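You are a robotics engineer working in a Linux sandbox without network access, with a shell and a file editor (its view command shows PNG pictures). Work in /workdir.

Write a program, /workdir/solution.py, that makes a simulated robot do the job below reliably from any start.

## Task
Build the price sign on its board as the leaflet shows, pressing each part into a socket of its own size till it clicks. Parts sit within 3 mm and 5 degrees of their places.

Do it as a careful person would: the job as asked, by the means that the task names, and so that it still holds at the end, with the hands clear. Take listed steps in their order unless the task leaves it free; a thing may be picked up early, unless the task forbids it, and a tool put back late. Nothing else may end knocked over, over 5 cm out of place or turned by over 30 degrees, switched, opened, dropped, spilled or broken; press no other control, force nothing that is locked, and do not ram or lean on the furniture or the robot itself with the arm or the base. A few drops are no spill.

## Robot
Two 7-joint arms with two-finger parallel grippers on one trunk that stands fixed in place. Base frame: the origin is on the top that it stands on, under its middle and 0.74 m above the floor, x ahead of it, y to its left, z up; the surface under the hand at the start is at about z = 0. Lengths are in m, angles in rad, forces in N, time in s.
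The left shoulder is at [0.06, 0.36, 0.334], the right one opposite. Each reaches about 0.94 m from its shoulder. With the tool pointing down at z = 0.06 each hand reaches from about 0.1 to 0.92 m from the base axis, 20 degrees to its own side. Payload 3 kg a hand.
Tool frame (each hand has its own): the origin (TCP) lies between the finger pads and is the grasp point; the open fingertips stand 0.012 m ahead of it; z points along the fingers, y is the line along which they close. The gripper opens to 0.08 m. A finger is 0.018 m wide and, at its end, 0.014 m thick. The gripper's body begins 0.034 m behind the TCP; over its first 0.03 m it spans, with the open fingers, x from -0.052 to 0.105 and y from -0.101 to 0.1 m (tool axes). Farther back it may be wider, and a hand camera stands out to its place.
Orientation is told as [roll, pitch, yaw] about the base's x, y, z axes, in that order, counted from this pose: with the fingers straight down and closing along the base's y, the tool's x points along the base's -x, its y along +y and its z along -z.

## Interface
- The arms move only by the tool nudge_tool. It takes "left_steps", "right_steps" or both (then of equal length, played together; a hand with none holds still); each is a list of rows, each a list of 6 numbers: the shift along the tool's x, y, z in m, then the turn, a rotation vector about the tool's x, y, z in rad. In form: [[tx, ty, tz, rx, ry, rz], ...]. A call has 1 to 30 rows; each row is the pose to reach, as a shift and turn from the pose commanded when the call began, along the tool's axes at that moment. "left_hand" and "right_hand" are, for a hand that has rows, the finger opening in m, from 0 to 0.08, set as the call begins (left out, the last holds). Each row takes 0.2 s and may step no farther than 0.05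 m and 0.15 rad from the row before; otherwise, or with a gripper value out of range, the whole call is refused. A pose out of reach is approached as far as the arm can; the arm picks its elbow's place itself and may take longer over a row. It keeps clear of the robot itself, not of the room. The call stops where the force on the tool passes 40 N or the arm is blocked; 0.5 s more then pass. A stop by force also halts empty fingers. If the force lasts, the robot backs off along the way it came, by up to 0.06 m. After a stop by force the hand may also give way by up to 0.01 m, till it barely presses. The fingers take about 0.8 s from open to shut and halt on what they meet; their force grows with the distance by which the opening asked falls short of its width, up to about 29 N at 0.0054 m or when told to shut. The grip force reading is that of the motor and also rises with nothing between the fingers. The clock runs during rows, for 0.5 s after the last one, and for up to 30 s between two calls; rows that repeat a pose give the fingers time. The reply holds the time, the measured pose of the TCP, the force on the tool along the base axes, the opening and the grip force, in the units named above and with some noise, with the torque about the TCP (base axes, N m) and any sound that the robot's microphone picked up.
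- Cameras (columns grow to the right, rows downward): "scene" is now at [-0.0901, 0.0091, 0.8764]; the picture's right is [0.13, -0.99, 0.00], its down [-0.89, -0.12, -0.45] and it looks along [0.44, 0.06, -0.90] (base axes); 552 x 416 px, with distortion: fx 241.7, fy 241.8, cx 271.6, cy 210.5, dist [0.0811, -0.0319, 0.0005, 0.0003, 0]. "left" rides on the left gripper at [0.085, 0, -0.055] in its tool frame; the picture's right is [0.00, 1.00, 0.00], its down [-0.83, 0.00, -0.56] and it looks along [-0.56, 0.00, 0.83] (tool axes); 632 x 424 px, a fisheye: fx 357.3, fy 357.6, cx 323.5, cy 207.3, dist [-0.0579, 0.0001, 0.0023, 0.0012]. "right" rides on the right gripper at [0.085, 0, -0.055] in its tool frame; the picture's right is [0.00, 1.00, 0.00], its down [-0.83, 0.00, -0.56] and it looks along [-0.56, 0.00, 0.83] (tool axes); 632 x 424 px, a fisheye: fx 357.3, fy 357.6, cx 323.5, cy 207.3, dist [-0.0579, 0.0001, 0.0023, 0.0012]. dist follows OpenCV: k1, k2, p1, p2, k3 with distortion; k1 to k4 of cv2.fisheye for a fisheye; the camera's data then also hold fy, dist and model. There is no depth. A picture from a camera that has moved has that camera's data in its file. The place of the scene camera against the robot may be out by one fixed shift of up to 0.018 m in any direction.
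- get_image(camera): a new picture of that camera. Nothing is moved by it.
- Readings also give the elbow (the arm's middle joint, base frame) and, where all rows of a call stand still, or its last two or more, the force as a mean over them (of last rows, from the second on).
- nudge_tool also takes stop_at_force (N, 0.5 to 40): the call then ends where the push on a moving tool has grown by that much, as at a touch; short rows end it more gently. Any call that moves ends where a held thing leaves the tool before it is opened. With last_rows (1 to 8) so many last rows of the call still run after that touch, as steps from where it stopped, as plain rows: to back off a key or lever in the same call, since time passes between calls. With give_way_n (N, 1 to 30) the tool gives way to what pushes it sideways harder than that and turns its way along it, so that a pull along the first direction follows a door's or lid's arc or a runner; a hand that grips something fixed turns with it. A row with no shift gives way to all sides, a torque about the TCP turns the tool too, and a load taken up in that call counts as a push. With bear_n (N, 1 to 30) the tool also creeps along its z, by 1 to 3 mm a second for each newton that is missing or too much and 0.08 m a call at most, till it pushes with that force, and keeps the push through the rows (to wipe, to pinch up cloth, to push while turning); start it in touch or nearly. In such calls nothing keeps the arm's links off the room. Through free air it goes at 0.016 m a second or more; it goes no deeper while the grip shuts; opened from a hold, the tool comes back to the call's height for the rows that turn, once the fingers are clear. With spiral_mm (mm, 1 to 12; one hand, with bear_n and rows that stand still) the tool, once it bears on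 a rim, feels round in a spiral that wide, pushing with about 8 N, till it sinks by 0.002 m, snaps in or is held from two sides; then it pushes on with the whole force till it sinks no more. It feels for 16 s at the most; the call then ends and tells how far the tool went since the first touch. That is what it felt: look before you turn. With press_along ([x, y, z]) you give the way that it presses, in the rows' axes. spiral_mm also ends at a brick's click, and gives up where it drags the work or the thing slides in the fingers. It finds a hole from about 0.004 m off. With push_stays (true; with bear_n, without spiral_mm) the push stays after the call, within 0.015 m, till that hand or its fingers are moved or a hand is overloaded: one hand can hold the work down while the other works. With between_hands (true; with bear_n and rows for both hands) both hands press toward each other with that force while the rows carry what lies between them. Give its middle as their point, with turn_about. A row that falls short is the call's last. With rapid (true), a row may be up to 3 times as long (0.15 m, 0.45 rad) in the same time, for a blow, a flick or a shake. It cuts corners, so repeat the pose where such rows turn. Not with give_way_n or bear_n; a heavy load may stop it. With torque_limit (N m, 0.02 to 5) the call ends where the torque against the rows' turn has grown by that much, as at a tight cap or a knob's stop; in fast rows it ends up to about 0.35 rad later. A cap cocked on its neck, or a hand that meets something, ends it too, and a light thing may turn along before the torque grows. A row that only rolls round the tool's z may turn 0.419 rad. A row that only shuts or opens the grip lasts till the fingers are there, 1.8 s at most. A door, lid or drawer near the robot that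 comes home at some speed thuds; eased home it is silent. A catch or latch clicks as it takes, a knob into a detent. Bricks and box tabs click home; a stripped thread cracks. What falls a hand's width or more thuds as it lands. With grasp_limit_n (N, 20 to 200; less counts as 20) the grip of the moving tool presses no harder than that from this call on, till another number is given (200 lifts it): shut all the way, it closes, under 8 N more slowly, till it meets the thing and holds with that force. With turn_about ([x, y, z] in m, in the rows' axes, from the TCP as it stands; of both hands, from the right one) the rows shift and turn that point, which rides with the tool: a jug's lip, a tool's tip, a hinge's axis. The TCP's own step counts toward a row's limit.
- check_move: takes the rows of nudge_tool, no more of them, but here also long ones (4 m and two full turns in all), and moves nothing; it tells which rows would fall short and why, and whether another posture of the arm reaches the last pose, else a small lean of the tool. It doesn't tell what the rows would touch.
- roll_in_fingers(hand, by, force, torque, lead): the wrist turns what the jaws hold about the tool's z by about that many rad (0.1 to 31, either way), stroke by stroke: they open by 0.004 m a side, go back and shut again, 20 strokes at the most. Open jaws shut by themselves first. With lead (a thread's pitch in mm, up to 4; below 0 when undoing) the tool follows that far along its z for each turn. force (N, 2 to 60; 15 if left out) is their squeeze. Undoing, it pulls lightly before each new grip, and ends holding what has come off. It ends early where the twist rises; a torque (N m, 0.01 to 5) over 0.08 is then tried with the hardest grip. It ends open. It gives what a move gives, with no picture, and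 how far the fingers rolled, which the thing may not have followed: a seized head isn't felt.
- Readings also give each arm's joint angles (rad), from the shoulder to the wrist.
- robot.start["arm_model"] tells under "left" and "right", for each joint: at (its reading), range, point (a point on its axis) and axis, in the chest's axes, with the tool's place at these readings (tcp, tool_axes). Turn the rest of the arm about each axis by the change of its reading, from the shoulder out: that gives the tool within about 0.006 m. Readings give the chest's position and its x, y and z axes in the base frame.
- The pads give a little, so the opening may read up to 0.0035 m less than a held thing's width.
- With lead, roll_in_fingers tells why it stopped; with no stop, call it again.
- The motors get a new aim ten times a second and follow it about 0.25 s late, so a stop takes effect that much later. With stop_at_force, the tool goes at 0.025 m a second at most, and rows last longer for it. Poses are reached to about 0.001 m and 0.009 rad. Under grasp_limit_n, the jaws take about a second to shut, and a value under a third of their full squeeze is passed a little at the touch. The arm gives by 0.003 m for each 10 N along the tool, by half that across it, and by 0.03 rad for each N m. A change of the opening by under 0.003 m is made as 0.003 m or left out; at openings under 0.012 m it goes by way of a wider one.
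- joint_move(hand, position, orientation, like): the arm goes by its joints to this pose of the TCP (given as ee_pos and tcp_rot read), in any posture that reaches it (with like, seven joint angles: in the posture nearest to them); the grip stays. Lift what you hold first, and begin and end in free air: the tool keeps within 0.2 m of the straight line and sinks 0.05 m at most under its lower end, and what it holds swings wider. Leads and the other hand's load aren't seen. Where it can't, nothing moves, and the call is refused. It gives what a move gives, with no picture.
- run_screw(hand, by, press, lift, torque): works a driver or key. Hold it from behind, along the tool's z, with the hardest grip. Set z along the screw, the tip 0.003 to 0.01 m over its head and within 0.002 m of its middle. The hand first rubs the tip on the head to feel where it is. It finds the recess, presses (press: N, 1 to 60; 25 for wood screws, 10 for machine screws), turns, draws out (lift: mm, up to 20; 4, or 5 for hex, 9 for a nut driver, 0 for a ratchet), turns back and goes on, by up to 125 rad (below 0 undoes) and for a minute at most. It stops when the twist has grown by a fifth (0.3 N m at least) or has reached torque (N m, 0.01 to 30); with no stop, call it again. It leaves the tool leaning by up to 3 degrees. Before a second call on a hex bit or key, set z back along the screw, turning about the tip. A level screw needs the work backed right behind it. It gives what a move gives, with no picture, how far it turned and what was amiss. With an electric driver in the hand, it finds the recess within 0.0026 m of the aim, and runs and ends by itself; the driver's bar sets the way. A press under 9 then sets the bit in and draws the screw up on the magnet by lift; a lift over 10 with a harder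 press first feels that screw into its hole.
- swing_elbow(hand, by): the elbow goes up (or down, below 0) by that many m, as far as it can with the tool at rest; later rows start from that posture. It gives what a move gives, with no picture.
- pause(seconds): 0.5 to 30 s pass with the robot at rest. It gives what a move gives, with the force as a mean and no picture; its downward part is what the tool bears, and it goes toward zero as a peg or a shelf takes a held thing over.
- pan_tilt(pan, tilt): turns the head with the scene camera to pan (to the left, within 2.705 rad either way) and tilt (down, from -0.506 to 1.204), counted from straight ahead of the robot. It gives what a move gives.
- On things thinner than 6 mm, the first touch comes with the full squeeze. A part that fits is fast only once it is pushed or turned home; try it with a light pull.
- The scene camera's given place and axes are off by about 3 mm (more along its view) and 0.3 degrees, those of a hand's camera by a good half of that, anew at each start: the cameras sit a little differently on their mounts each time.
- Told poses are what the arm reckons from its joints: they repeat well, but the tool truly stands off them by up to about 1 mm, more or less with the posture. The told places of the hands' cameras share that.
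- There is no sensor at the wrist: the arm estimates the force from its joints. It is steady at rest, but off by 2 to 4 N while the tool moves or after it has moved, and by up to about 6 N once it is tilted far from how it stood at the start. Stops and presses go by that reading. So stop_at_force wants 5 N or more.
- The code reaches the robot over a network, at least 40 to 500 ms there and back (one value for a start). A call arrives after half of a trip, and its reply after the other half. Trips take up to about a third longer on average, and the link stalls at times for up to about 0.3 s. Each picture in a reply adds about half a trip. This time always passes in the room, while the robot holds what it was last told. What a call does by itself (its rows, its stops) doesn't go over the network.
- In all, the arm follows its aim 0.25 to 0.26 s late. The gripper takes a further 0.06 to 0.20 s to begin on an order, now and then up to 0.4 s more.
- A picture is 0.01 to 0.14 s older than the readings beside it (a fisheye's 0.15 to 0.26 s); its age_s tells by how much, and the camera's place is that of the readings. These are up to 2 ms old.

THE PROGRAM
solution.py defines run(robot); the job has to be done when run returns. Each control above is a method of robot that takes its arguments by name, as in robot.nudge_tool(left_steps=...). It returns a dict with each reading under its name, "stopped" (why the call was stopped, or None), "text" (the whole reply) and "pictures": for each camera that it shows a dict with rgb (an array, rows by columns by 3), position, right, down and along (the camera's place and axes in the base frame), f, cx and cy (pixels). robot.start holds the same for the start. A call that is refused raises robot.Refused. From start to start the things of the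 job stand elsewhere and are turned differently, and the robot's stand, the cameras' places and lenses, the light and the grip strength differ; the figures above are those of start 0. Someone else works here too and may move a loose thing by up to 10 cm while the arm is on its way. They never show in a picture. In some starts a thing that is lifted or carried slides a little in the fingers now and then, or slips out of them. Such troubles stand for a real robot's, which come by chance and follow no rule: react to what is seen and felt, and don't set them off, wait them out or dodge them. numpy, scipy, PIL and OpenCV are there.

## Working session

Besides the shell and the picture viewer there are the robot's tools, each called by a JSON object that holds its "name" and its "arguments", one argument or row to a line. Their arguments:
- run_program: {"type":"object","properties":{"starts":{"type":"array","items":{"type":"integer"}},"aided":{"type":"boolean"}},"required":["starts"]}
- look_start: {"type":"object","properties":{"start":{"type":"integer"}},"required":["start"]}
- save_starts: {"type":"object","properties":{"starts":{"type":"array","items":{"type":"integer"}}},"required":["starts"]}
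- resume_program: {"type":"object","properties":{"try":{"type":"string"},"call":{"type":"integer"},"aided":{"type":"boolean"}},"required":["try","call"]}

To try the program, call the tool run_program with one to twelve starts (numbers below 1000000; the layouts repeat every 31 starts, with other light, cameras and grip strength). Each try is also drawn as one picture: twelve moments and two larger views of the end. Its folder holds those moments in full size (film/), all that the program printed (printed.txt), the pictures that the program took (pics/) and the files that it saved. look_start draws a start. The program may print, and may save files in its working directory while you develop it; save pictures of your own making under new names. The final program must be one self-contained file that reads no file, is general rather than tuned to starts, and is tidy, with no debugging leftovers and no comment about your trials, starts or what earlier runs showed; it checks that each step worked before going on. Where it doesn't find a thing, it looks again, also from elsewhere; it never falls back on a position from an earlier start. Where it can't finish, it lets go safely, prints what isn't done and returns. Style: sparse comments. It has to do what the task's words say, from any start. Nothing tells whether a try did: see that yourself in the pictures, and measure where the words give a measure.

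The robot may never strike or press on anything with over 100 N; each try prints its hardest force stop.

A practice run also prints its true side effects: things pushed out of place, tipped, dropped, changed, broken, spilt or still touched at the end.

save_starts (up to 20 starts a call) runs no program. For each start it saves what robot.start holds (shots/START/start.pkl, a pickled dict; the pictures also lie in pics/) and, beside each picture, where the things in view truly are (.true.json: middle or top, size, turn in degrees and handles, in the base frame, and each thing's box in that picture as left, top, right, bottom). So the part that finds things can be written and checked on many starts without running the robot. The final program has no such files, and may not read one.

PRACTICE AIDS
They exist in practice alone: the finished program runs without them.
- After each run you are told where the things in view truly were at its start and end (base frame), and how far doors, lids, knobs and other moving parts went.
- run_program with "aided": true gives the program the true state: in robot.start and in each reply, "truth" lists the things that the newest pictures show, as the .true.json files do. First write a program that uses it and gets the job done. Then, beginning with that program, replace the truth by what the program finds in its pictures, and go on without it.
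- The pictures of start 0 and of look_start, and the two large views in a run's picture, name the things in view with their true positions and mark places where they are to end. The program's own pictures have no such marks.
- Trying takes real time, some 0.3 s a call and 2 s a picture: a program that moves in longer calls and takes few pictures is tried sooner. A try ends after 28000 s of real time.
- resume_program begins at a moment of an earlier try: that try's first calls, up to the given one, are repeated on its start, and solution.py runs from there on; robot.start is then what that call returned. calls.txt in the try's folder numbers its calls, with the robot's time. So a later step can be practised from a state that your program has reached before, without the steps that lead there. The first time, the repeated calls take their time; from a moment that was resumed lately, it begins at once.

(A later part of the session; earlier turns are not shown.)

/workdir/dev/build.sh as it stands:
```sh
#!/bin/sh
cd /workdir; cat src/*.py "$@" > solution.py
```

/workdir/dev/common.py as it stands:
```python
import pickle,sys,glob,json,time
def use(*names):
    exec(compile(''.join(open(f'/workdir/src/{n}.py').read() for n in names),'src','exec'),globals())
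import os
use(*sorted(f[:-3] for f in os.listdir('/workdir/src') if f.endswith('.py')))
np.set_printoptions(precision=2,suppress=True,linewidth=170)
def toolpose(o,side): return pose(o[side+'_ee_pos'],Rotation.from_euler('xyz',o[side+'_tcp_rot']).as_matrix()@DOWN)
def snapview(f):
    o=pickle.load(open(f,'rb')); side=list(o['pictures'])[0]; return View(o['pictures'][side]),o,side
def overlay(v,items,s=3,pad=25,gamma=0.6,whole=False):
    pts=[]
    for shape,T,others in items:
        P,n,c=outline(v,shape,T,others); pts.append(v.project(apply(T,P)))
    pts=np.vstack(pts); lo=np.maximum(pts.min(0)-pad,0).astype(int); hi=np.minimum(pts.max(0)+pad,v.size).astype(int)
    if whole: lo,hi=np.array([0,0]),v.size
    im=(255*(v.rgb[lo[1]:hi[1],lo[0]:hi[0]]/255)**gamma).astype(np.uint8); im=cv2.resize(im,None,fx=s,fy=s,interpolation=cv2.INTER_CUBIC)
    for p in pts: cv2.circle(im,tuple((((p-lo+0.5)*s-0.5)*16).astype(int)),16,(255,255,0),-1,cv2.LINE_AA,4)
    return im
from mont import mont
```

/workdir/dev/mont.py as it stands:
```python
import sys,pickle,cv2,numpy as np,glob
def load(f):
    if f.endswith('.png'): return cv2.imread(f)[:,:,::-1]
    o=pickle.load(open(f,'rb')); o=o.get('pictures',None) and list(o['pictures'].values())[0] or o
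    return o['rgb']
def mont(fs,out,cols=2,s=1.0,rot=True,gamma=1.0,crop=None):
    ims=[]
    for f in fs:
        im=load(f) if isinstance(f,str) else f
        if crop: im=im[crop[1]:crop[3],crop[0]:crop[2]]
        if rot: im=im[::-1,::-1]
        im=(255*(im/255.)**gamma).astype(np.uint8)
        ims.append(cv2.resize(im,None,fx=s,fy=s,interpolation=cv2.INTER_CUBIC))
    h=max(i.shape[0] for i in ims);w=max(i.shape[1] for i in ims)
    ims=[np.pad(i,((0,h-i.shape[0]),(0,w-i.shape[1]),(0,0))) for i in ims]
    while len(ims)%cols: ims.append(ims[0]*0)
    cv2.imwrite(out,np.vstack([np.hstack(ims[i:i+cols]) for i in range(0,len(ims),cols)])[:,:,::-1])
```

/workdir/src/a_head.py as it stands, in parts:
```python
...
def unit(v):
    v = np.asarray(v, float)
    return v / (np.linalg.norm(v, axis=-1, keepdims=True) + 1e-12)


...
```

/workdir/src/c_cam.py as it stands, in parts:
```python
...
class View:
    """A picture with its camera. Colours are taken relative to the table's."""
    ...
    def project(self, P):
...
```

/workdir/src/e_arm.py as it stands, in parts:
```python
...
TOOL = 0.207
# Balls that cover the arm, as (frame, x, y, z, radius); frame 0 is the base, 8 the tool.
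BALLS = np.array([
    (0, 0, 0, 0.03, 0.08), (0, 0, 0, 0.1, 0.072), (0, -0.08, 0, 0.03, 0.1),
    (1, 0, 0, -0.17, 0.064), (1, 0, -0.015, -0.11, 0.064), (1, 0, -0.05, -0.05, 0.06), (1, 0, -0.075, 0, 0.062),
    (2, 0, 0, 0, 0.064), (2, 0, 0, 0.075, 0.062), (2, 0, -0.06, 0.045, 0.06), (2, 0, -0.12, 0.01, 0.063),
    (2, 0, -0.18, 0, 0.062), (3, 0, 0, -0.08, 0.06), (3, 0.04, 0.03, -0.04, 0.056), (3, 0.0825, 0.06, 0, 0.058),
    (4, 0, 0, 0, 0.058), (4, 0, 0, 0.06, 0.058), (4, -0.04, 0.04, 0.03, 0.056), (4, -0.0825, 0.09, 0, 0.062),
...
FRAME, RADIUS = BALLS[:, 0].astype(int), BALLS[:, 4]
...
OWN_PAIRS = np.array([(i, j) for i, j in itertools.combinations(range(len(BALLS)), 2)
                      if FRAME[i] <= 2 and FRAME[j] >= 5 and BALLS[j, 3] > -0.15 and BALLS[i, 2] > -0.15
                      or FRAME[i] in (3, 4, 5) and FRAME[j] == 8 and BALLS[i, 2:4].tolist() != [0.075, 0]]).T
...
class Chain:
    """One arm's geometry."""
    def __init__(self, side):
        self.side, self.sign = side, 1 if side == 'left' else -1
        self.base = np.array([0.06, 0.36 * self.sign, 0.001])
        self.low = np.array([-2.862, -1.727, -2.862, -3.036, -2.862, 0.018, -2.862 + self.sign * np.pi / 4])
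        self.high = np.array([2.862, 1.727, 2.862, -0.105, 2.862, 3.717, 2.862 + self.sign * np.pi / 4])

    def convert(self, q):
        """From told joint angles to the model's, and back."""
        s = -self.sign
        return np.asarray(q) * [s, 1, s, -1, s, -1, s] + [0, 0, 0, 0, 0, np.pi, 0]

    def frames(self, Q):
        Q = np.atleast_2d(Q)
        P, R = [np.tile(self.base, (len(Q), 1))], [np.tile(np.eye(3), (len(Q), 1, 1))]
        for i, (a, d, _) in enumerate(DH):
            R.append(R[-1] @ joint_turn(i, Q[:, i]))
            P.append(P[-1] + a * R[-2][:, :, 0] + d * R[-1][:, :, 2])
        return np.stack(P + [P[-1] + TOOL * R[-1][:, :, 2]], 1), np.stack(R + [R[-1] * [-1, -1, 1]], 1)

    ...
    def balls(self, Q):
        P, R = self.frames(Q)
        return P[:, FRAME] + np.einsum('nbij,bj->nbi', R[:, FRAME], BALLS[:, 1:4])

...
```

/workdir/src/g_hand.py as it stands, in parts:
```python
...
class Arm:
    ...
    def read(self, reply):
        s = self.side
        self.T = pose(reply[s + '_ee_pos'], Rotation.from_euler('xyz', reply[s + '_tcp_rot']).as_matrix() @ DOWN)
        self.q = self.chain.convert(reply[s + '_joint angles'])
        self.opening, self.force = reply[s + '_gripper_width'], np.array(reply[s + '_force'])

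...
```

```bash
cd /workdir && cut -c1-330 runs/011_start3/printed.txt | head -70; grep -c REFUSED runs/011_start3/log.txt; grep REFUSED runs/011_start3/log.txt | cut -c1-220
```

```text
[0.32, 0.17, 0.107] 0 every row is in reach
[0.32, 0.17, 0.107] 1.5 every row is in reach
[0.32, 0.17, 0.107] -1.5 every row is in reach
[0.303, 0.183, 0.107] 0 every row is in reach
[0.303, 0.183, 0.107] 1.5 every row is in reach
[0.303, 0.183, 0.107] -1.5 every row is in reach
[0.28, 0.2, 0.107] 0 every row is in reach
[0.28, 0.2, 0.107] 1.5 every row is in reach
[0.28, 0.2, 0.107] -1.5 every row is in reach
[0.25, 0.22, 0.107] 0 left hand would fall short: row 1 (row 1: joint 4 at its end (1 is at the shoulder); short by 0.023 m and 0.0 rad; another posture of the arm reaches the last pose)
[0.25, 0.22, 0.107] 1.5 left hand would fall short: row 1 (row 1: joint 4 at its end (1 is at the shoulder); short by 0.022 m and 0.297 rad; another posture of the arm reaches the last pose)
[0.25, 0.22, 0.107] -1.5 left hand would fall short: row 1 (row 1: joint 4 at its end (1 is at the shoulder); short by 0.022 m and 0.297 rad; another posture of the arm reaches the last pose)
left 1 [-1.33 -0.2   1.3  -2.95 -2.12  3.39 -0.47] got [-1.29 -0.2   1.25 -2.96 -2.09  3.39 -0.52] gap 1 r 0.223 every row is in reach
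left 0 [-1.81 -0.49  1.46 -2.93 -2.25  3.59  1.2 ] got  gap 7 r 0.185 every row is in reach
left 1 [-0.15 -0.17 -0.21 -2.9  -0.32  2.7  -1.24] got [-0.16 -0.17 -0.19 -2.9  -0.31  2.7  -1.25] gap 113 r 0.34 every row is in reach
left 0 [-2.13 -0.7   1.41 -2.94  1.32  2.28  1.91] got  gap 55 r 0.295 every row is in reach
left 1 [ 2.39 -0.67 -1.53 -2.79  2.42  3.56 -0.6 ] got [ 2.38 -0.7  -1.5  -2.81  2.36  3.57 -0.52] gap 35 r 0.237 every row is in reach
left 1 [-0.96  0.6   1.56 -2.8   2.7   3.52  2.36] got [-0.96  0.58  1.55 -2.8   2.75  3.51  2.29] gap 22 r 0.216 every row is in reach
left 1 [-1.47 -0.07  0.71 -2.94 -0.97  2.91  0.5 ] got [-1.31 -0.07  0.55 -2.94 -1.    2.89  0.52] gap 8 r 0.32 every row is in reach
left 0 [-2.21 -0.64  1.74 -2.76 -2.63  3.68  1.65] got  gap 31 r 0.188 every row is in reach
left 1 [-1.91 -0.47  1.47 -2.84  0.89  2.28  1.2 ] got [-1.89 -0.43  1.45 -2.85  0.85  2.31  1.24] gap 84 r 0.288 every row is in reach
left 1 [ 0.74 -0.3   0.54 -2.97  2.79  3.14  1.98] got [ 0.77 -0.3   0.52 -2.98  2.79  3.14  1.98] gap 25 r 0.25 every row is in reach
left 0 [ 2.08  0.36 -1.93 -2.99  1.2   2.77 -0.47] got  gap 44 r 0.301 every row is in reach
left 0 [ 2.37  1.21 -1.47 -2.93  1.91  1.92  2.68] got  gap 57 r 0.329 every row is in reach
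left 0 [-2.33 -1.18  1.56 -2.92  1.5   2.1   1.2 ] got  gap 58 r 0.318 every row is in reach
left 0 [-0.36 -0.6   1.32 -3.    1.23  2.28  1.27] got  gap 38 r 0.257 every row is in reach
left 0 [-0.91 -1.4   1.54 -2.98  1.32  1.74 -1.43] got  gap 41 r 0.251 every row is in reach
left 1 [ 1.86  0.23 -1.67 -2.85 -2.55  3.67 -0.79] got [ 1.86  0.25 -1.67 -2.85 -2.51  3.68 -0.83] gap 15 r 0.183 every row is in reach
left 0 [ 2.11 -0.63 -1.36 -2.96  2.22  3.57 -1.88] got  gap -2 r 0.191 left hand would fall short: row 1 (row 1: the arm would meet the robot's body; short by 0.015 m and 0.035 rad; another posture of the arm reaches the last pose)
left 0 [ 1.22  0.4  -1.47 -2.98  0.8   2.99 -1.37] got  gap 42 r 0.322 every row is in reach
left 1 [ 0.4  -0.19  0.31 -2.99  0.55  2.58 -0.6 ] got [ 0.42 -0.19  0.29 -3.    0.55  2.58 -0.59] gap 99 r 0.27 every row is in reach
no pre [-2.67  0.05 -1.85 -2.7   2.32  3.57  2.49]
left 0 [-2.47  0.22  1.66 -2.87  1.89  3.41 -0.4 ] got  gap 49 r 0.284 every row is in reach
left 0 [-0.29 -0.86  1.56 -2.9  -2.34  3.6   0.62] got  gap 12 r 0.19 left hand would fall short: row 1 (row 1: the arm would meet the robot's body; short by 0.004 m and 0.0 rad; no clear posture reaches the last pose from here; it does with the tool turned by [-0.192, 
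left 1 [-2.14 -0.34  1.41 -2.8  -2.45  3.65  2.75] got [-2.14 -0.39  1.39 -2.82 -2.36  3.68  2.65] gap 35 r 0.223 every row is in reach
left 1 [ 1.91  0.29 -1.1  -2.76 -2.29  3.68  2.1 ] got [ 1.91  0.28 -1.09 -2.76 -2.29  3.67  2.11] gap 54 r 0.231 every row is in reach
left 0 [ 2.78  0.15 -1.16 -2.98  1.26  3.41  2.62] got  gap 50 r 0.328 every row is in reach
left 1 [-1.43 -0.38  1.75 -2.76 -2.49  3.68  2.36] got [-1.4  -0.42  1.71 -2.77 -2.41  3.71  2.28] gap 37 r 0.207 every row is in reach
left 1 [ 2.56  1.15 -1.51 -2.8   1.37  2.1  -1.24] got [ 2.56  1.1  -1.51 -2.8   1.34  2.14 -1.23] gap 97 r 0.337 every row is in reach
left 1 [-1.59 -0.33  0.93 -2.96  0.45  2.48 -1.11] got [-1.58 -0.33  0.92 -2.96  0.44  2.49 -1.1 ] gap 66 r 0.272 every row is in reach
left 0 [-0.16 -1.06  1.39 -2.99  1.27  1.94  2.36] got  gap 38 r 0.256 left hand would fall short: row 1 (row 1: the arm would meet the robot's body; short by 0.01 m and 0.017 rad; another posture of the arm reaches the last pose)
left 1 [ 0.78  0.19 -1.61 -2.78  2.55  3.13  1.85] got [ 0.78  0.19 -1.62 -2.78  2.57  3.12  1.82] gap 34 r 0.319 every row is in reach
left 0 [ 1.58  0.68 -1.69 -2.98  1.4   2.48  1.14] got  gap 41 r 0.294 left hand would fall short: row 1 (row 1: the arm would meet the robot's body; short by 0.01 m and 0.017 rad; another posture of the arm reaches the last pose)
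right 1 [ 0.34 -0.17  0.56 -2.94 -0.6   2.68 -1.46] got [ 0.38 -0.16  0.52 -2.94 -0.62  2.68 -1.45] gap 38 r 0.309 every row is in reach
right 1 [-1.85 -0.84  1.31 -2.97  1.22  1.98  2.01] got [-1.83 -0.78  1.27 -2.98  1.19  2.04  2.03] gap 46 r 0.257 every row is in reach
right 1 [ 0.87  0.86 -1.63 -2.86  1.17  1.73 -1.78] got [ 0.87  0.82 -1.64 -2.87  1.16  1.76 -1.77] gap 78 r 0.241 every row is in reach
right 1 [-1.1  -0.15  1.45 -2.84  0.05  2.61 -1.59] got [-1.06 -0.11  1.39 -2.84 -0.02  2.61 -1.54] gap 86 r 0.32 every row is in reach
right 1 [-1.72 -0.16  0.87 -2.9  -2.63  3.34 -2.04] got [-1.73 -0.17  0.86 -2.91 -2.58  3.34 -2.1 ] gap 1 r 0.216 every row is in reach
right 1 [ 0.67 -0.07 -0.09 -2.88  2.8   3.53 -3.52] got [ 0.54 -0.07  0.03 -2.88  2.82  3.53 -3.56] gap 24 r 0.18 every row is in reach
right 0 [ 0.12 -0.25 -1.69 -2.86 -1.98  3.1   0.34] got  gap 7 r 0.315 every row is in reach
right 1 [-2.41  0.35  1.63 -2.79 -0.33  2.47  0.85] got [-2.41  0.36  1.63 -2.79 -0.34  2.47  0.86] gap 89 r 0.326 every row is in reach
right 1 [-0.43 -0.2   0.75 -3.    0.68  2.64 -2.36] got [-0.43 -0.2   0.75 -3.    0.67  2.64 -2.35] gap 66 r 0.274 every row is in reach
right 1 [-2.56 -0.73  1.61 -2.78 -1.99  3.63 -0.88] got [-2.56 -0.73  1.61 -2.78 -1.99  3.62 -0.88] gap 28 r 0.273 every row is in reach
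right 1 [-2.09 -0.29  1.5  -2.81  0.67  2.59 -2.81] got [-2.06 -0.23  1.45 -2.82  0.56  2.62 -2.73] gap 93 r 0.34 every row is in reach
right 1 [ 2.05 -0.56 -1.65 -2.78  1.95  3.68  0.28] got [ 2.05 -0.53 -1.65 -2.78  1.98  3.66  0.25] gap 73 r 0.274 every row is in reach
right 1 [ 1.85 -0.21 -1.59 -2.77  2.28  3.66 -1.01] got [ 1.84 -0.23 -1.57 -2.78  2.25  3.66 -0.98] gap 57 r 0.258 every row is in reach
right 0 [-0.96  1.05  1.58 -2.82 -1.27  1.86 -2.62] got  gap 11 r 0.288 every row is in reach
right 0 [ 1.59  0.39 -1.83 -2.89 -2.48  3.64  1.56] got  gap 5 r 0.182 right hand would fall short: row 1 (row 1: the arm would meet the robot's body; short by 0.006 m and 0.017 rad; another posture of the arm reaches the last pose)
right 1 [ 1.04  0.17 -0.85 -2.81 -2.01  3.62 -1.85] got [ 0.94  0.15 -0.75 -2.81 -2.04  3.59 -1.82] gap 33 r 0.272 every row is in reach
right 1 [-1.96  0.25  1.67 -2.82 -0.38  2.4  -2.43] got [-1.93  0.3   1.63 -2.81 -0.46  2.38 -2.37] gap 78 r 0.291 every row is in reach
right 1 [-0.81  0.69  1.62 -2.76  1.89  3.65  1.43] got [-0.81  0.62  1.62 -2.75  1.95  3.6   1.4 ] gap 82 r 0.311 every row is in reach
right 1 [-0.75 -0.22  0.85 -2.9  -2.53  3.45 -1.01] got [-0.76 -0.23  0.83 -2.91 -2.48  3.45 -1.08] gap 11 r 0.217 every row is in reach
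right 1 [-1.66  0.38  1.5  -2.79  2.72  3.31 -0.82] got [-1.68  0.39  1.57 -2.81  2.58  3.31 -0.62] gap 19 r 0.248 every row is in reach
right 1 [ 0.22 -0.35 -1.33 -2.96 -0.11  2.77 -2.1 ] got [ 0.21 -0.35 -1.33 -2.96 -0.12  2.77 -2.1 ] gap 49 r 0.312 every row is in reach
right 1 [-2.11 -0.35  1.32 -2.78 -2.21  3.49 -0.05] got [-2.1  -0.36  1.31 -2.79 -2.16  3.5  -0.1 ] gap 51 r 0.291 every row is in reach
right 1 [-0.24 -0.53 -1.22 -2.98 -0.47  2.58 -3.07] got [-0.24 -0.54 -1.24 -2.98 -0.49  2.58 -3.06] gap 40 r 0.295 every row is in reach
right 1 [-2.61  0.62  1.61 -2.86 -0.8   2.5   1.5 ] got [-2.62  0.6   1.62 -2.86 -0.78  2.52  1.48] gap 32 r 0.322 every row is in reach
right 1 [ 2.45 -0.29 -1.43 -2.78  2.36  3.43  1.05] got [ 2.44 -0.3  -1.42 -2.79  2.33  3.43  1.07] gap 42 r 0.272 every row is in reach
right 1 [-1.71  0.51  1.81 -2.94  1.93  3.46 -3.13] got [-1.7   0.57  1.8  -2.96  1.83  3.51 -3.04] gap 25 r 0.254 every row is in reach
right 1 [-2.35 -0.44  1.23 -2.91  1.12  2.25 -1.98] got [-2.27 -0.37  1.14 -2.92  1.07  2.32 -1.94] gap 68 r 0.287 every row is in reach
19
REFUSED joint_move {'hand': 'left', 'position': [0.2391, 0.3155, 0.096], 'like': [-1.81, -0.49, 1.46, -2.93, -2.25, 3.59, 1.2], 'orientation': [-0.0534, 0.1408, 0.7209]} it found no way there; nothing moved
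REFUSED joint_move {'hand': 'left', 'position': [0.2289, 0.1176, 0.112], 'like': [-2.13, -0.7, 1.41, -2.94, 1.32, 2.28, 1.91], 'orientation': [-0.1385, 0.0547, 2.4422]} it found no way there; nothing moved
REFUSED joint_move {'hand': 'left', 'position': [0.2012, 0.2353, 0.1072], 'like': [-2.21, -0.64, 1.74, -2.76, -2.63, 3.68, 1.65], 'orientation': [-0.039, 0.4175, 0.4962]} it found no way there; nothing moved
REFUSED joint_move {'hand': 'left', 'position': [0.3579, 0.315, 0.1109], 'like': [2.08, 0.36, -1.93, -2.99, 1.2, 2.77, -0.47], 'orientation': [0.0973, -0.0895, -0.5403]} it found no way there; nothing moved
REFUSED joint_move {'hand': 'left', 'position': [0.3523, 0.5114, 0.0956], 'like': [2.37, 1.21, -1.47, -2.93, 1.91, 1.92, 2.68], 'orientation': [-0.2849, 0.0943, 2.925]} it found no way there; nothing moved
REFUSED joint_move {'hand': 'left', 'position': [0.1563, 0.0567, 0.1302], 'like': [-2.33, -1.18, 1.56, -2.92, 1.5, 2.1, 1.2], 'orientation': [0.1535, -0.0237, 2.9663]} it found no way there; nothing moved
REFUSED joint_move {'hand': 'left', 'position': [0.2469, 0.5362, 0.1003], 'like': [-0.36, -0.6, 1.32, -3.0, 1.23, 2.28, 1.27], 'orientation': [-0.1876, 0.1195, -1.48]} it found no way there; nothing moved
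REFUSED joint_move {'hand': 'left', 'position': [0.3106, 0.3719, 0.1282], 'like': [-0.91, -1.4, 1.54, -2.98, 1.32, 1.74, -1.43], 'orientation': [-0.0259, 0.1873, 0.7158]} it found no way there; nothing moved
REFUSED joint_move {'hand': 'left', 'position': [0.1924, 0.4972, 0.1048], 'like': [2.11, -0.63, -1.36, -2.96, 2.22, 3.57, -1.88], 'orientation': [0.2757, 0.0562, 0.3986]} it found no way there; nothing moved
REFUSED joint_move {'hand': 'left', 'position': [0.3072, 0.1535, 0.1], 'like': [1.22, 0.4, -1.47, -2.98, 0.8, 2.99, -1.37], 'orientation': [-0.2528, 0.142, 0.3216]} it found no way there; nothing moved
REFUSED joint_move {'hand': 'left', 'position': [0.1881, 0.1061, 0.102], 'like': [-2.47, 0.22, 1.66, -2.87, 1.89, 3.41, -0.4], 'orientation': [0.1919, -0.0501, -2.3484]} it found no way there; nothing moved
REFUSED joint_move {'hand': 'left', 'position': [0.1834, 0.5039, 0.1062], 'like': [-0.29, -0.86, 1.56, -2.9, -2.34, 3.6, 0.62], 'orientation': [0.1788, 0.5071, 3.0386]} it found no way there; nothing moved
REFUSED joint_move {'hand': 'left', 'position': [0.21, 0.6518, 0.1209], 'like': [2.78, 0.15, -1.16, -2.98, 1.26, 3.41, 2.62], 'orientation': [0.1805, 0.4016, -2.2161]} it found no way there; nothing moved
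REFUSED joint_move {'hand': 'left', 'position': [0.2221, 0.5576, 0.1275], 'like': [-0.16, -1.06, 1.39, -2.99, 1.27, 1.94, 2.36], 'orientation': [-0.0543, -0.1067, -2.337]} it found no way there; nothing moved
REFUSED joint_move {'hand': 'left', 'position': [0.3171, 0.2179, 0.1094], 'like': [1.58, 0.68, -1.69, -2.98, 1.4, 2.48, 1.14], 'orientation': [0.0776, 0.0619, -2.5552]} it found no way there; nothing moved
REFUSED joint_move {'hand': 'right', 'position': [0.1874, -0.6481, 0.108], 'like': [0.12, -0.25, -1.69, -2.86, -1.98, 3.1, 0.34], 'orientation': [-0.2751, -0.1865, 0.049]} it found no way there; nothing moved
REFUSED joint_move {'hand': 'right', 'position': [0.2904, 0.3209, 0.4354], 'like': [0.18, 0.47, 1.21, -1.73, -0.51, 2.48, -2.23], 'orientation': [-0.4699, 0.392, -2.6125]} it found no way there; nothing moved
REFUSED joint_move {'hand': 'right', 'position': [0.2476, -0.1415, 0.1055], 'like': [-0.96, 1.05, 1.58, -2.82, -1.27, 1.86, -2.62], 'orientation': [0.0117, -0.2283, -1.8898]} it found no way there; nothing moved
REFUSED joint_move {'hand': 'right', 'position': [0.2411, -0.3771, 0.1195], 'like': [1.59, 0.39, -1.83, -2.89, -2.48, 3.64, 1.56], 'orientation': [-0.0109, 0.0928, 0.6987]} it found no way there; nothing moved
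```

```bash
cd /workdir && cat > dev/t.py <<'EOF'
from common import *
import common
out=pickle.load(open('runs/011_start3/out.pkl','rb'))
def mirrored():
    B=BALLS.copy()
    for b in B:
        if b[0] in (2,4,6): b[3]*=-1
        elif b[0]<8: b[2]*=-1
    return B
def balls(c,Q,B):
    P,R=c.frames(Q); return P[:, FRAME] + np.einsum('nbij,bj->nbi', R[:, FRAME], B[:, 1:4])
rows=[]
for side,ok,q,got,q0 in out:
    c=Chain(side); B=balls(c,q,mirrored() if side=='left' else BALLS)
    i,j=OWN_PAIRS; d=np.linalg.norm(B[0,i]-B[0,j],axis=1)-RADIUS[i]-RADIUS[j]; k=d.argmin()
    rows.append((d[k],side,ok,q,BALLS[i[k]],BALLS[j[k]]))
for r in sorted(rows,key=lambda r:r[0]): print(round(r[0]*1e3),*r[1:])
def draw(v,B,im,s):
    for b,r in zip(B,RADIUS):
        uv=v.project(b); d=np.linalg.norm(b-v.eye); u=unit(b-v.eye)
        if u@v.T[:3,2]<0.3 or d<r*1.3: continue
        e1=unit(np.cross(u,[0.3,0.2,1]));e2=np.cross(u,e1); a=np.linspace(0,6.283,24)[:,None]
        cv2.polylines(im,[(v.project(b+r*(e1*np.cos(a)+e2*np.sin(a)))*s).astype(np.int32)],True,(255,0,0),1)
ims=[]
s=pickle.load(open(f'shots/12/start.pkl','rb')); v=View(s['pictures']['scene'])
for BB in (BALLS,mirrored()):
    im=cv2.resize(v.pic['rgb'],None,fx=1.6,fy=1.6,interpolation=cv2.INTER_CUBIC)
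    c=Chain('left'); q=c.convert(s['left_joint angles']); draw(v,balls(c,q,BB)[0],im,1.6); ims.append(im)
mont(ims,'dev/m0.png',2,1,rot=False)
EOF
python3 dev/t.py
```

```text
-40 left False [ 1.58  0.68 -1.69 -2.98  1.4   2.48  1.14] [2.   0.   0.   0.07 0.06] [ 5.    0.    0.09 -0.07  0.04]
-39 left False [-0.91 -1.4   1.54 -2.98  1.32  1.74 -1.43] [ 1.    0.   -0.07  0.    0.06] [ 5.    0.    0.09 -0.07  0.04]
-35 left False [ 2.78  0.15 -1.16 -2.98  1.26  3.41  2.62] [2.   0.   0.   0.07 0.06] [ 5.    0.    0.09 -0.07  0.04]
-34 left False [-0.16 -1.06  1.39 -2.99  1.27  1.94  2.36] [ 1.    0.   -0.07  0.    0.06] [ 5.    0.    0.09 -0.07  0.04]
-29 left False [-0.36 -0.6   1.32 -3.    1.23  2.28  1.27] [ 1.    0.   -0.07  0.    0.06] [ 5.    0.    0.09 -0.07  0.04]
-27 left False [-2.33 -1.18  1.56 -2.92  1.5   2.1   1.2 ] [ 1.    0.   -0.07  0.    0.06] [ 5.    0.    0.09 -0.07  0.04]
-22 left False [-2.13 -0.7   1.41 -2.94  1.32  2.28  1.91] [ 1.    0.   -0.07  0.    0.06] [ 5.    0.    0.09 -0.07  0.04]
-18 left False [ 2.37  1.21 -1.47 -2.93  1.91  1.92  2.68] [2.   0.   0.   0.07 0.06] [ 5.    0.    0.09 -0.07  0.04]
-18 left False [ 2.08  0.36 -1.93 -2.99  1.2   2.77 -0.47] [2.   0.   0.   0.07 0.06] [ 5.    0.    0.09 -0.07  0.04]
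-6 left False [ 1.22  0.4  -1.47 -2.98  0.8   2.99 -1.37] [2.   0.   0.   0.07 0.06] [ 5.    0.    0.09 -0.07  0.04]
-3 left False [-2.47  0.22  1.66 -2.87  1.89  3.41 -0.4 ] [ 1.    0.   -0.07  0.    0.06] [ 5.    0.    0.09 -0.07  0.04]
-2 left False [ 2.11 -0.63 -1.36 -2.96  2.22  3.57 -1.88] [2.   0.   0.   0.07 0.06] [6.   0.09 0.04 0.   0.05]
1 right True [-1.72 -0.16  0.87 -2.9  -2.63  3.34 -2.04] [2.   0.   0.   0.07 0.06] [6.   0.09 0.04 0.   0.05]
3 left False [-0.29 -0.86  1.56 -2.9  -2.34  3.6   0.62] [ 1.    0.   -0.05 -0.05  0.06] [7.   0.   0.06 0.08 0.04]
5 right False [ 1.59  0.39 -1.83 -2.89 -2.48  3.64  1.56] [ 1.    0.   -0.07  0.    0.06] [ 6.    0.09 -0.01  0.    0.05]
6 left True [-1.33 -0.2   1.3  -2.95 -2.12  3.39 -0.47] [ 1.    0.   -0.07  0.    0.06] [6.   0.09 0.04 0.   0.05]
7 right False [ 0.12 -0.25 -1.69 -2.86 -1.98  3.1   0.34] [ 1.    0.   -0.07  0.    0.06] [ 5.    0.    0.09 -0.07  0.04]
7 left False [-1.81 -0.49  1.46 -2.93 -2.25  3.59  1.2 ] [ 1.    0.   -0.07  0.    0.06] [6.   0.09 0.04 0.   0.05]
9 right True [ 2.09  0.17 -1.72 -2.87  2.55  3.35 -0.95] [ 1.    0.   -0.07  0.    0.06] [6.   0.09 0.04 0.   0.05]
11 right False [-0.96  1.05  1.58 -2.82 -1.27  1.86 -2.62] [2.   0.   0.   0.07 0.06] [ 5.    0.    0.09 -0.07  0.04]
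11 right True [-0.75 -0.22  0.85 -2.9  -2.53  3.45 -1.01] [2.   0.   0.   0.07 0.06] [6.   0.09 0.04 0.   0.05]
12 left True [ 2.56  1.15 -1.51 -2.8   1.37  2.1  -1.24] [2.   0.   0.   0.07 0.06] [ 5.    0.    0.09 -0.07  0.04]
15 left True [ 1.86  0.23 -1.67 -2.85 -2.55  3.67 -0.79] [2.   0.   0.   0.07 0.06] [ 6.    0.09 -0.01  0.    0.05]
19 right True [-1.66  0.38  1.5  -2.79  2.72  3.31 -0.82] [2.   0.   0.   0.07 0.06] [6.   0.09 0.04 0.   0.05]
19 left True [-0.96  0.6   1.56 -2.8   2.7   3.52  2.36] [ 1.    0.   -0.05 -0.05  0.06] [7.   0.   0.06 0.08 0.04]
22 right True [-1.11  0.46  1.65 -2.8   2.68  3.58 -1.33] [2.   0.   0.   0.07 0.06] [ 6.    0.09 -0.01  0.    0.05]
24 right True [ 0.67 -0.07 -0.09 -2.88  2.8   3.53 -3.52] [ 1.    0.    0.   -0.17  0.06] [ 8.    0.    0.07 -0.07  0.04]
25 right True [-1.71  0.51  1.81 -2.94  1.93  3.46 -3.13] [2.   0.   0.   0.07 0.06] [6.   0.09 0.04 0.   0.05]
25 left True [ 0.74 -0.3   0.54 -2.97  2.79  3.14  1.98] [ 1.    0.   -0.07  0.    0.06] [6.   0.09 0.04 0.   0.05]
28 right True [-2.56 -0.73  1.61 -2.78 -1.99  3.63 -0.88] [2.   0.   0.   0.07 0.06] [ 5.    0.    0.09 -0.07  0.04]
30 left False [-2.21 -0.64  1.74 -2.76 -2.63  3.68  1.65] [ 1.    0.   -0.01 -0.11  0.06] [ 8.    0.    0.07 -0.07  0.04]
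31 left True [-1.91 -0.47  1.47 -2.84  0.89  2.28  1.2 ] [ 1.    0.   -0.07  0.    0.06] [ 5.    0.    0.09 -0.07  0.04]
32 right True [-2.61  0.62  1.61 -2.86 -0.8   2.5   1.5 ] [2.   0.   0.   0.07 0.06] [ 5.    0.    0.09 -0.07  0.04]
33 right True [ 1.04  0.17 -0.85 -2.81 -2.01  3.62 -1.85] [ 1.    0.   -0.07  0.    0.06] [ 5.    0.    0.09 -0.07  0.04]
34 left True [-1.43 -0.38  1.75 -2.76 -2.49  3.68  2.36] [ 1.    0.   -0.01 -0.11  0.06] [ 8.    0.09  0.   -0.06  0.03]
34 left True [ 0.78  0.19 -1.61 -2.78  2.55  3.13  1.85] [2.   0.   0.   0.07 0.06] [6.   0.09 0.04 0.   0.05]
35 left True [-2.14 -0.34  1.41 -2.8  -2.45  3.65  2.75] [ 1.    0.   -0.07  0.    0.06] [ 6.    0.09 -0.01  0.    0.05]
38 right True [ 0.34 -0.17  0.56 -2.94 -0.6   2.68 -1.46] [2.   0.   0.   0.07 0.06] [ 5.    0.    0.09 -0.07  0.04]
38 left True [ 2.39 -0.67 -1.53 -2.79  2.42  3.56 -0.6 ] [2.   0.   0.   0.07 0.06] [6.   0.09 0.04 0.   0.05]
40 right True [-0.24 -0.53 -1.22 -2.98 -0.47  2.58 -3.07] [ 1.    0.   -0.07  0.    0.06] [5.   0.   0.07 0.   0.06]
42 right True [ 2.45 -0.29 -1.43 -2.78  2.36  3.43  1.05] [ 1.    0.   -0.07  0.    0.06] [6.   0.09 0.04 0.   0.05]
46 right True [-1.85 -0.84  1.31 -2.97  1.22  1.98  2.01] [2.   0.   0.   0.07 0.06] [6.   0.   0.   0.   0.06]
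49 right True [ 0.22 -0.35 -1.33 -2.96 -0.11  2.77 -2.1 ] [ 1.    0.   -0.07  0.    0.06] [6.   0.   0.   0.   0.06]
51 right True [-2.11 -0.35  1.32 -2.78 -2.21  3.49 -0.05] [2.   0.   0.   0.07 0.06] [ 5.    0.    0.09 -0.07  0.04]
57 left True [ 1.91  0.29 -1.1  -2.76 -2.29  3.68  2.1 ] [ 1.    0.    0.   -0.17  0.06] [ 8.    0.09  0.   -0.06  0.03]
57 right True [ 1.85 -0.21 -1.59 -2.77  2.28  3.66 -1.01] [ 1.    0.   -0.07  0.    0.06] [6.   0.09 0.04 0.   0.05]
65 left True [-1.59 -0.33  0.93 -2.96  0.45  2.48 -1.11] [ 1.    0.   -0.07  0.    0.06] [5.   0.   0.07 0.   0.06]
66 right True [-0.43 -0.2   0.75 -3.    0.68  2.64 -2.36] [2.   0.   0.   0.07 0.06] [6.   0.   0.   0.   0.06]
68 right True [-2.35 -0.44  1.23 -2.91  1.12  2.25 -1.98] [2.   0.   0.   0.07 0.06] [6.   0.   0.   0.   0.06]
73 right True [ 2.05 -0.56 -1.65 -2.78  1.95  3.68  0.28] [ 1.    0.   -0.07  0.    0.06] [6.   0.09 0.04 0.   0.05]
77 left True [ 0.4  -0.19  0.31 -2.99  0.55  2.58 -0.6 ] [2.   0.   0.   0.   0.06] [5.   0.   0.07 0.   0.06]
78 right True [-1.96  0.25  1.67 -2.82 -0.38  2.4  -2.43] [2.   0.   0.   0.07 0.06] [5.   0.   0.07 0.   0.06]
78 right True [ 0.87  0.86 -1.63 -2.86  1.17  1.73 -1.78] [ 1.    0.   -0.07  0.    0.06] [6.   0.   0.   0.   0.06]
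82 right True [-0.81  0.69  1.62 -2.76  1.89  3.65  1.43] [2.   0.   0.   0.07 0.06] [6.   0.09 0.04 0.   0.05]
86 right True [-1.1  -0.15  1.45 -2.84  0.05  2.61 -1.59] [2.   0.   0.   0.07 0.06] [6.   0.   0.   0.   0.06]
87 left True [-1.47 -0.07  0.71 -2.94 -0.97  2.91  0.5 ] [ 1.    0.   -0.07  0.    0.06] [6.   0.   0.   0.   0.06]
89 right True [-2.41  0.35  1.63 -2.79 -0.33  2.47  0.85] [2.   0.   0.   0.07 0.06] [5.   0.   0.07 0.   0.06]
93 right True [-2.09 -0.29  1.5  -2.81  0.67  2.59 -2.81] [2.   0.   0.   0.07 0.06] [6.   0.   0.   0.   0.06]
128 right True [-0.29 -0.1   0.21 -2.92  0.4   2.8  -2.94] [2.   0.   0.   0.07 0.06] [6.   0.   0.   0.   0.06]
135 left True [-0.15 -0.17 -0.21 -2.9  -0.32  2.7  -1.24] [2.   0.   0.   0.07 0.06] [6.   0.   0.   0.   0.06]
```

View /workdir/dev/m0.png

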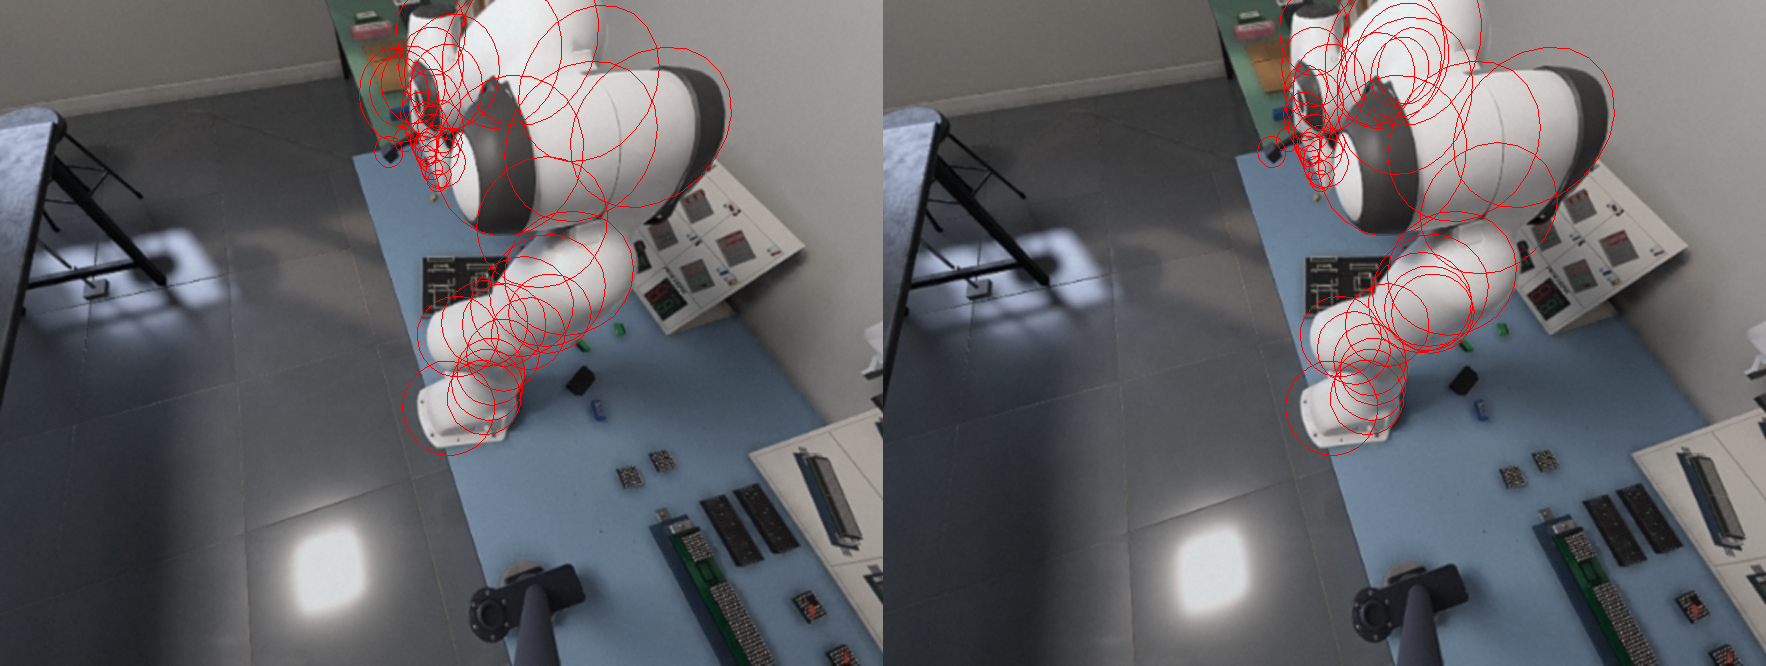

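```bash
cd /workdir && python3 - <<'EOF'
s=open('src/e_arm.py').read()
s=s.replace("""        self.high = np.array([2.862, 1.727, 2.862, -0.105, 2.862, 3.717, 2.862 + self.sign * np.pi / 4])
""","""        self.high = np.array([2.862, 1.727, 2.862, -0.105, 2.862, 3.717, 2.862 + self.sign * np.pi / 4])
        mirror = np.where(np.isin(FRAME, (2, 4, 6))[:, None], [1, 1, -self.sign], [1, -self.sign, 1])
        self.centres = BALLS[:, 1:4] * mirror
""")
s=s.replace("R[:, FRAME], BALLS[:, 1:4])","R[:, FRAME], self.centres)")
s=s.replace("# Balls that cover the arm,","# Balls that cover the right arm (the left is its mirror image),")
open('src/e_arm.py','w').write(s)
EOF
dev/build.sh dev/logged.py dev/probe1.py
```

```text
(no output)
```

{"name": "run_program", "arguments": {
  "starts": [3],
  "aided": true
}}

```text
start 3: the program ran to its end; ended at 204 s after 135 calls; force stops 2, the hardest at 40 N; side effects: none; picture: runs/012_start3/film.png
truly, at the start (base frame, m): sign board middle [0.325, 0.0, 0.012], turned -90.0 degrees; short red bar middle [0.15, 0.197, 0.007], turned -42.0 degrees; short red bar middle [0.319, 0.316, 0.007], turned -122.0 degrees; short red bar middle [0.303, 0.183, 0.007], turned 23.0 degrees; long red bar middle [0.487, 0.026, 0.007], turned 0.0 degrees; long red bar middle [0.562, 0.274, 0.007], turned -69.0 degrees; long red bar middle [0.435, 0.34, 0.007], turned -58.0 degrees; long red bar middle [0.382, 0.187, 0.007], turned 152.0 degrees; short green bar middle [0.463, -0.042, 0.006], turned -167.0 degrees; short green bar middle [0.316, -0.158, 0.006], turned -161.0 degrees; short green bar middle [0.415, -0.349, 0.006], turned -83.0 degrees; long green bar middle [0.18, -0.174, 0.006], turned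 103.0 degrees; long green bar middle [0.49, -0.113, 0.006], turned 78.0 degrees; long green bar middle [0.313, -0.291, 0.006], turned -32.0 degrees; long green bar middle [0.368, -0.212, 0.006], turned -79.0 degrees; yellow dot middle [0.424, 0.275, 0.007], turned -74.0 degrees
truly, at the end (base frame, m): sign board middle [0.325, 0.0, 0.012], turned -90.0 degrees; short red bar middle [0.15, 0.197, 0.007], turned -42.0 degrees; short red bar middle [0.319, 0.316, 0.007], turned -122.0 degrees; short red bar middle [0.243, 0.065, 0.028], turned -90.0 degrees; long red bar middle [0.487, 0.026, 0.007], turned 0.0 degrees; long red bar middle [0.562, 0.274, 0.007], turned -69.0 degrees; long red bar middle [0.435, 0.34, 0.007], turned -58.0 degrees; long red bar middle [0.277, 0.093, 0.027], turned -90.0 degrees; short green bar middle [0.463, -0.042, 0.006], turned -167.0 degrees; short green bar middle [0.316, -0.158, 0.006], turned -161.0 degrees; short green bar middle [0.415, -0.349, 0.006], turned -83.0 degrees; long green bar middle [0.18, -0.174, 0.006], turned 103.0 degrees; long green bar middle [0.49, -0.113, 0.006], turned 78.0 degrees; long green bar middle [0.313, -0.291, 0.006], turned -32.0 degrees; long green bar middle [0.368, -0.212, 0.006], turned -79.0 degrees; yellow dot middle [0.243, 0.008, 0.028], turned 0.0 degrees
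  0.02  5.3   3.79 -0.95  1.02]
177.8 press -0.001: p [242.7   8.2  40.7] off [-0.05  0.35 -3.1  -2.2   0.96 -2.02] F [-3.2 -8.4 31.4] w 13.3 29.1 None ['stops so far: 1, the hardest at 40 N']
    at [-0.03 -0.4   2.1  -2.21 -0.96  2.01]
179.1 ease: p [242.7   8.1  40.7] off [ 0.05  0.35 -2.1  -2.2   0.96 -2.02] F [-2.5 -7.4 28.1] w 13.3 29.4 None ['stops so far: 1, the hardest at 40 N']
180.3 pull: p [242.7   8.1  40.7] off [ 0.05  0.35 -0.6  -2.2   0.96 -2.02] F [-2.  -6.  21.6] w 13.3 29.1 None ['stops so far: 1, the hardest at 40 N']
181.7 ease: p [242.6   8.1  40.6] off [ 0.05  0.45 -2.   -2.2   0.96 -2.02] F [-2.1 -6.6 24.8] w 13.3 29.6 None ['stops so far: 1, the hardest at 40 N']
183.7 open: p [242.5   8.   40.5] off [ 0.15  0.55 -1.9  -5.2   2.96 -2.01] F [-0.2 -0.7  1.7] w 22.1 0.1 None ['stops so far: 1, the hardest at 40 N']
185.0 up: p [243.2   8.4  83.6] off [0. 0. 0. 0. 0. 0.] F [ 1.2  0.3 -0.2] w 22.1 0.1 None ['stops so far: 1, the hardest at 40 N']
seat 0.0 [0. 0. 0. 0. 0. 0.]
goto right True [ 0.33 -0.45  0.2  -2.91  0.14  2.46  0.41] 1.9
goto right True [ 1.33  0.15 -0.48 -2.96  0.94  3.05 -0.08] 2.2
192.5 touch: p [ 269.8 -199.8   16.2] off [ 0.2  0.2 -0.2  2.   2.   2. ] F [ 0.9 -0.4  1.3] w 0.0 21.4 None ['stops so far: 1, the hardest at 40 N']
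193.8 z 0.014: p [ 269.8 -199.7   14.5] off [ 0.2  0.3 -0.5  2.   2.   2. ] F [ 1.1 -0.3  2.4] w 0.0 21.3 None ['stops so far: 1, the hardest at 40 N']
195.1 z 0.013: p [ 269.7 -199.8   13.1] off [ 0.3  0.2 -0.1  2.   2.   2. ] F [ 1.5 -0.1  2.3] w 0.0 21.6 None ['stops so far: 1, the hardest at 40 N']
196.1 z 0.012: p [ 269.7 -199.6   12.5] off [0. 0. 0. 0. 0. 0.] F [0.1 2.4 1.3] w 1.7 0.0 stopped in row 2 (right hand): the force on the tool passed its limit at 40 N (the readings are from after the stop); the commanded pose is now the measured one ['stops so far: 2, the hardest at 40 N', 'stopped in row 2 (right hand): the force on the tool passed its limit at 40 N (the readings are from after the stop); the commanded pose is now the measured one']
197.4 z 0.011: p [ 269.4 -199.8   12.3] off [ 0.6  0.2 -1.3  2.  -0.   0. ] F [-1.5  1.5  5.1] w 0.0 0.0 None ['stops so far: 2, the hardest at 40 N']
198.7 z 0.01: p [ 269.4 -199.8   12.3] off [ 0.6  0.2 -2.3  2.  -0.   0. ] F [-4.5  1.9 10. ] w 0.0 0.1 None ['stops so far: 2, the hardest at 40 N']
200.0 z 0.009: p [ 269.4 -199.8   12.3] off [ 0.6  0.2 -3.3  0.   0.   0. ] F [-4.4  2.2 14.1] w 0.0 0.2 None ['stops so far: 2, the hardest at 40 N']
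```

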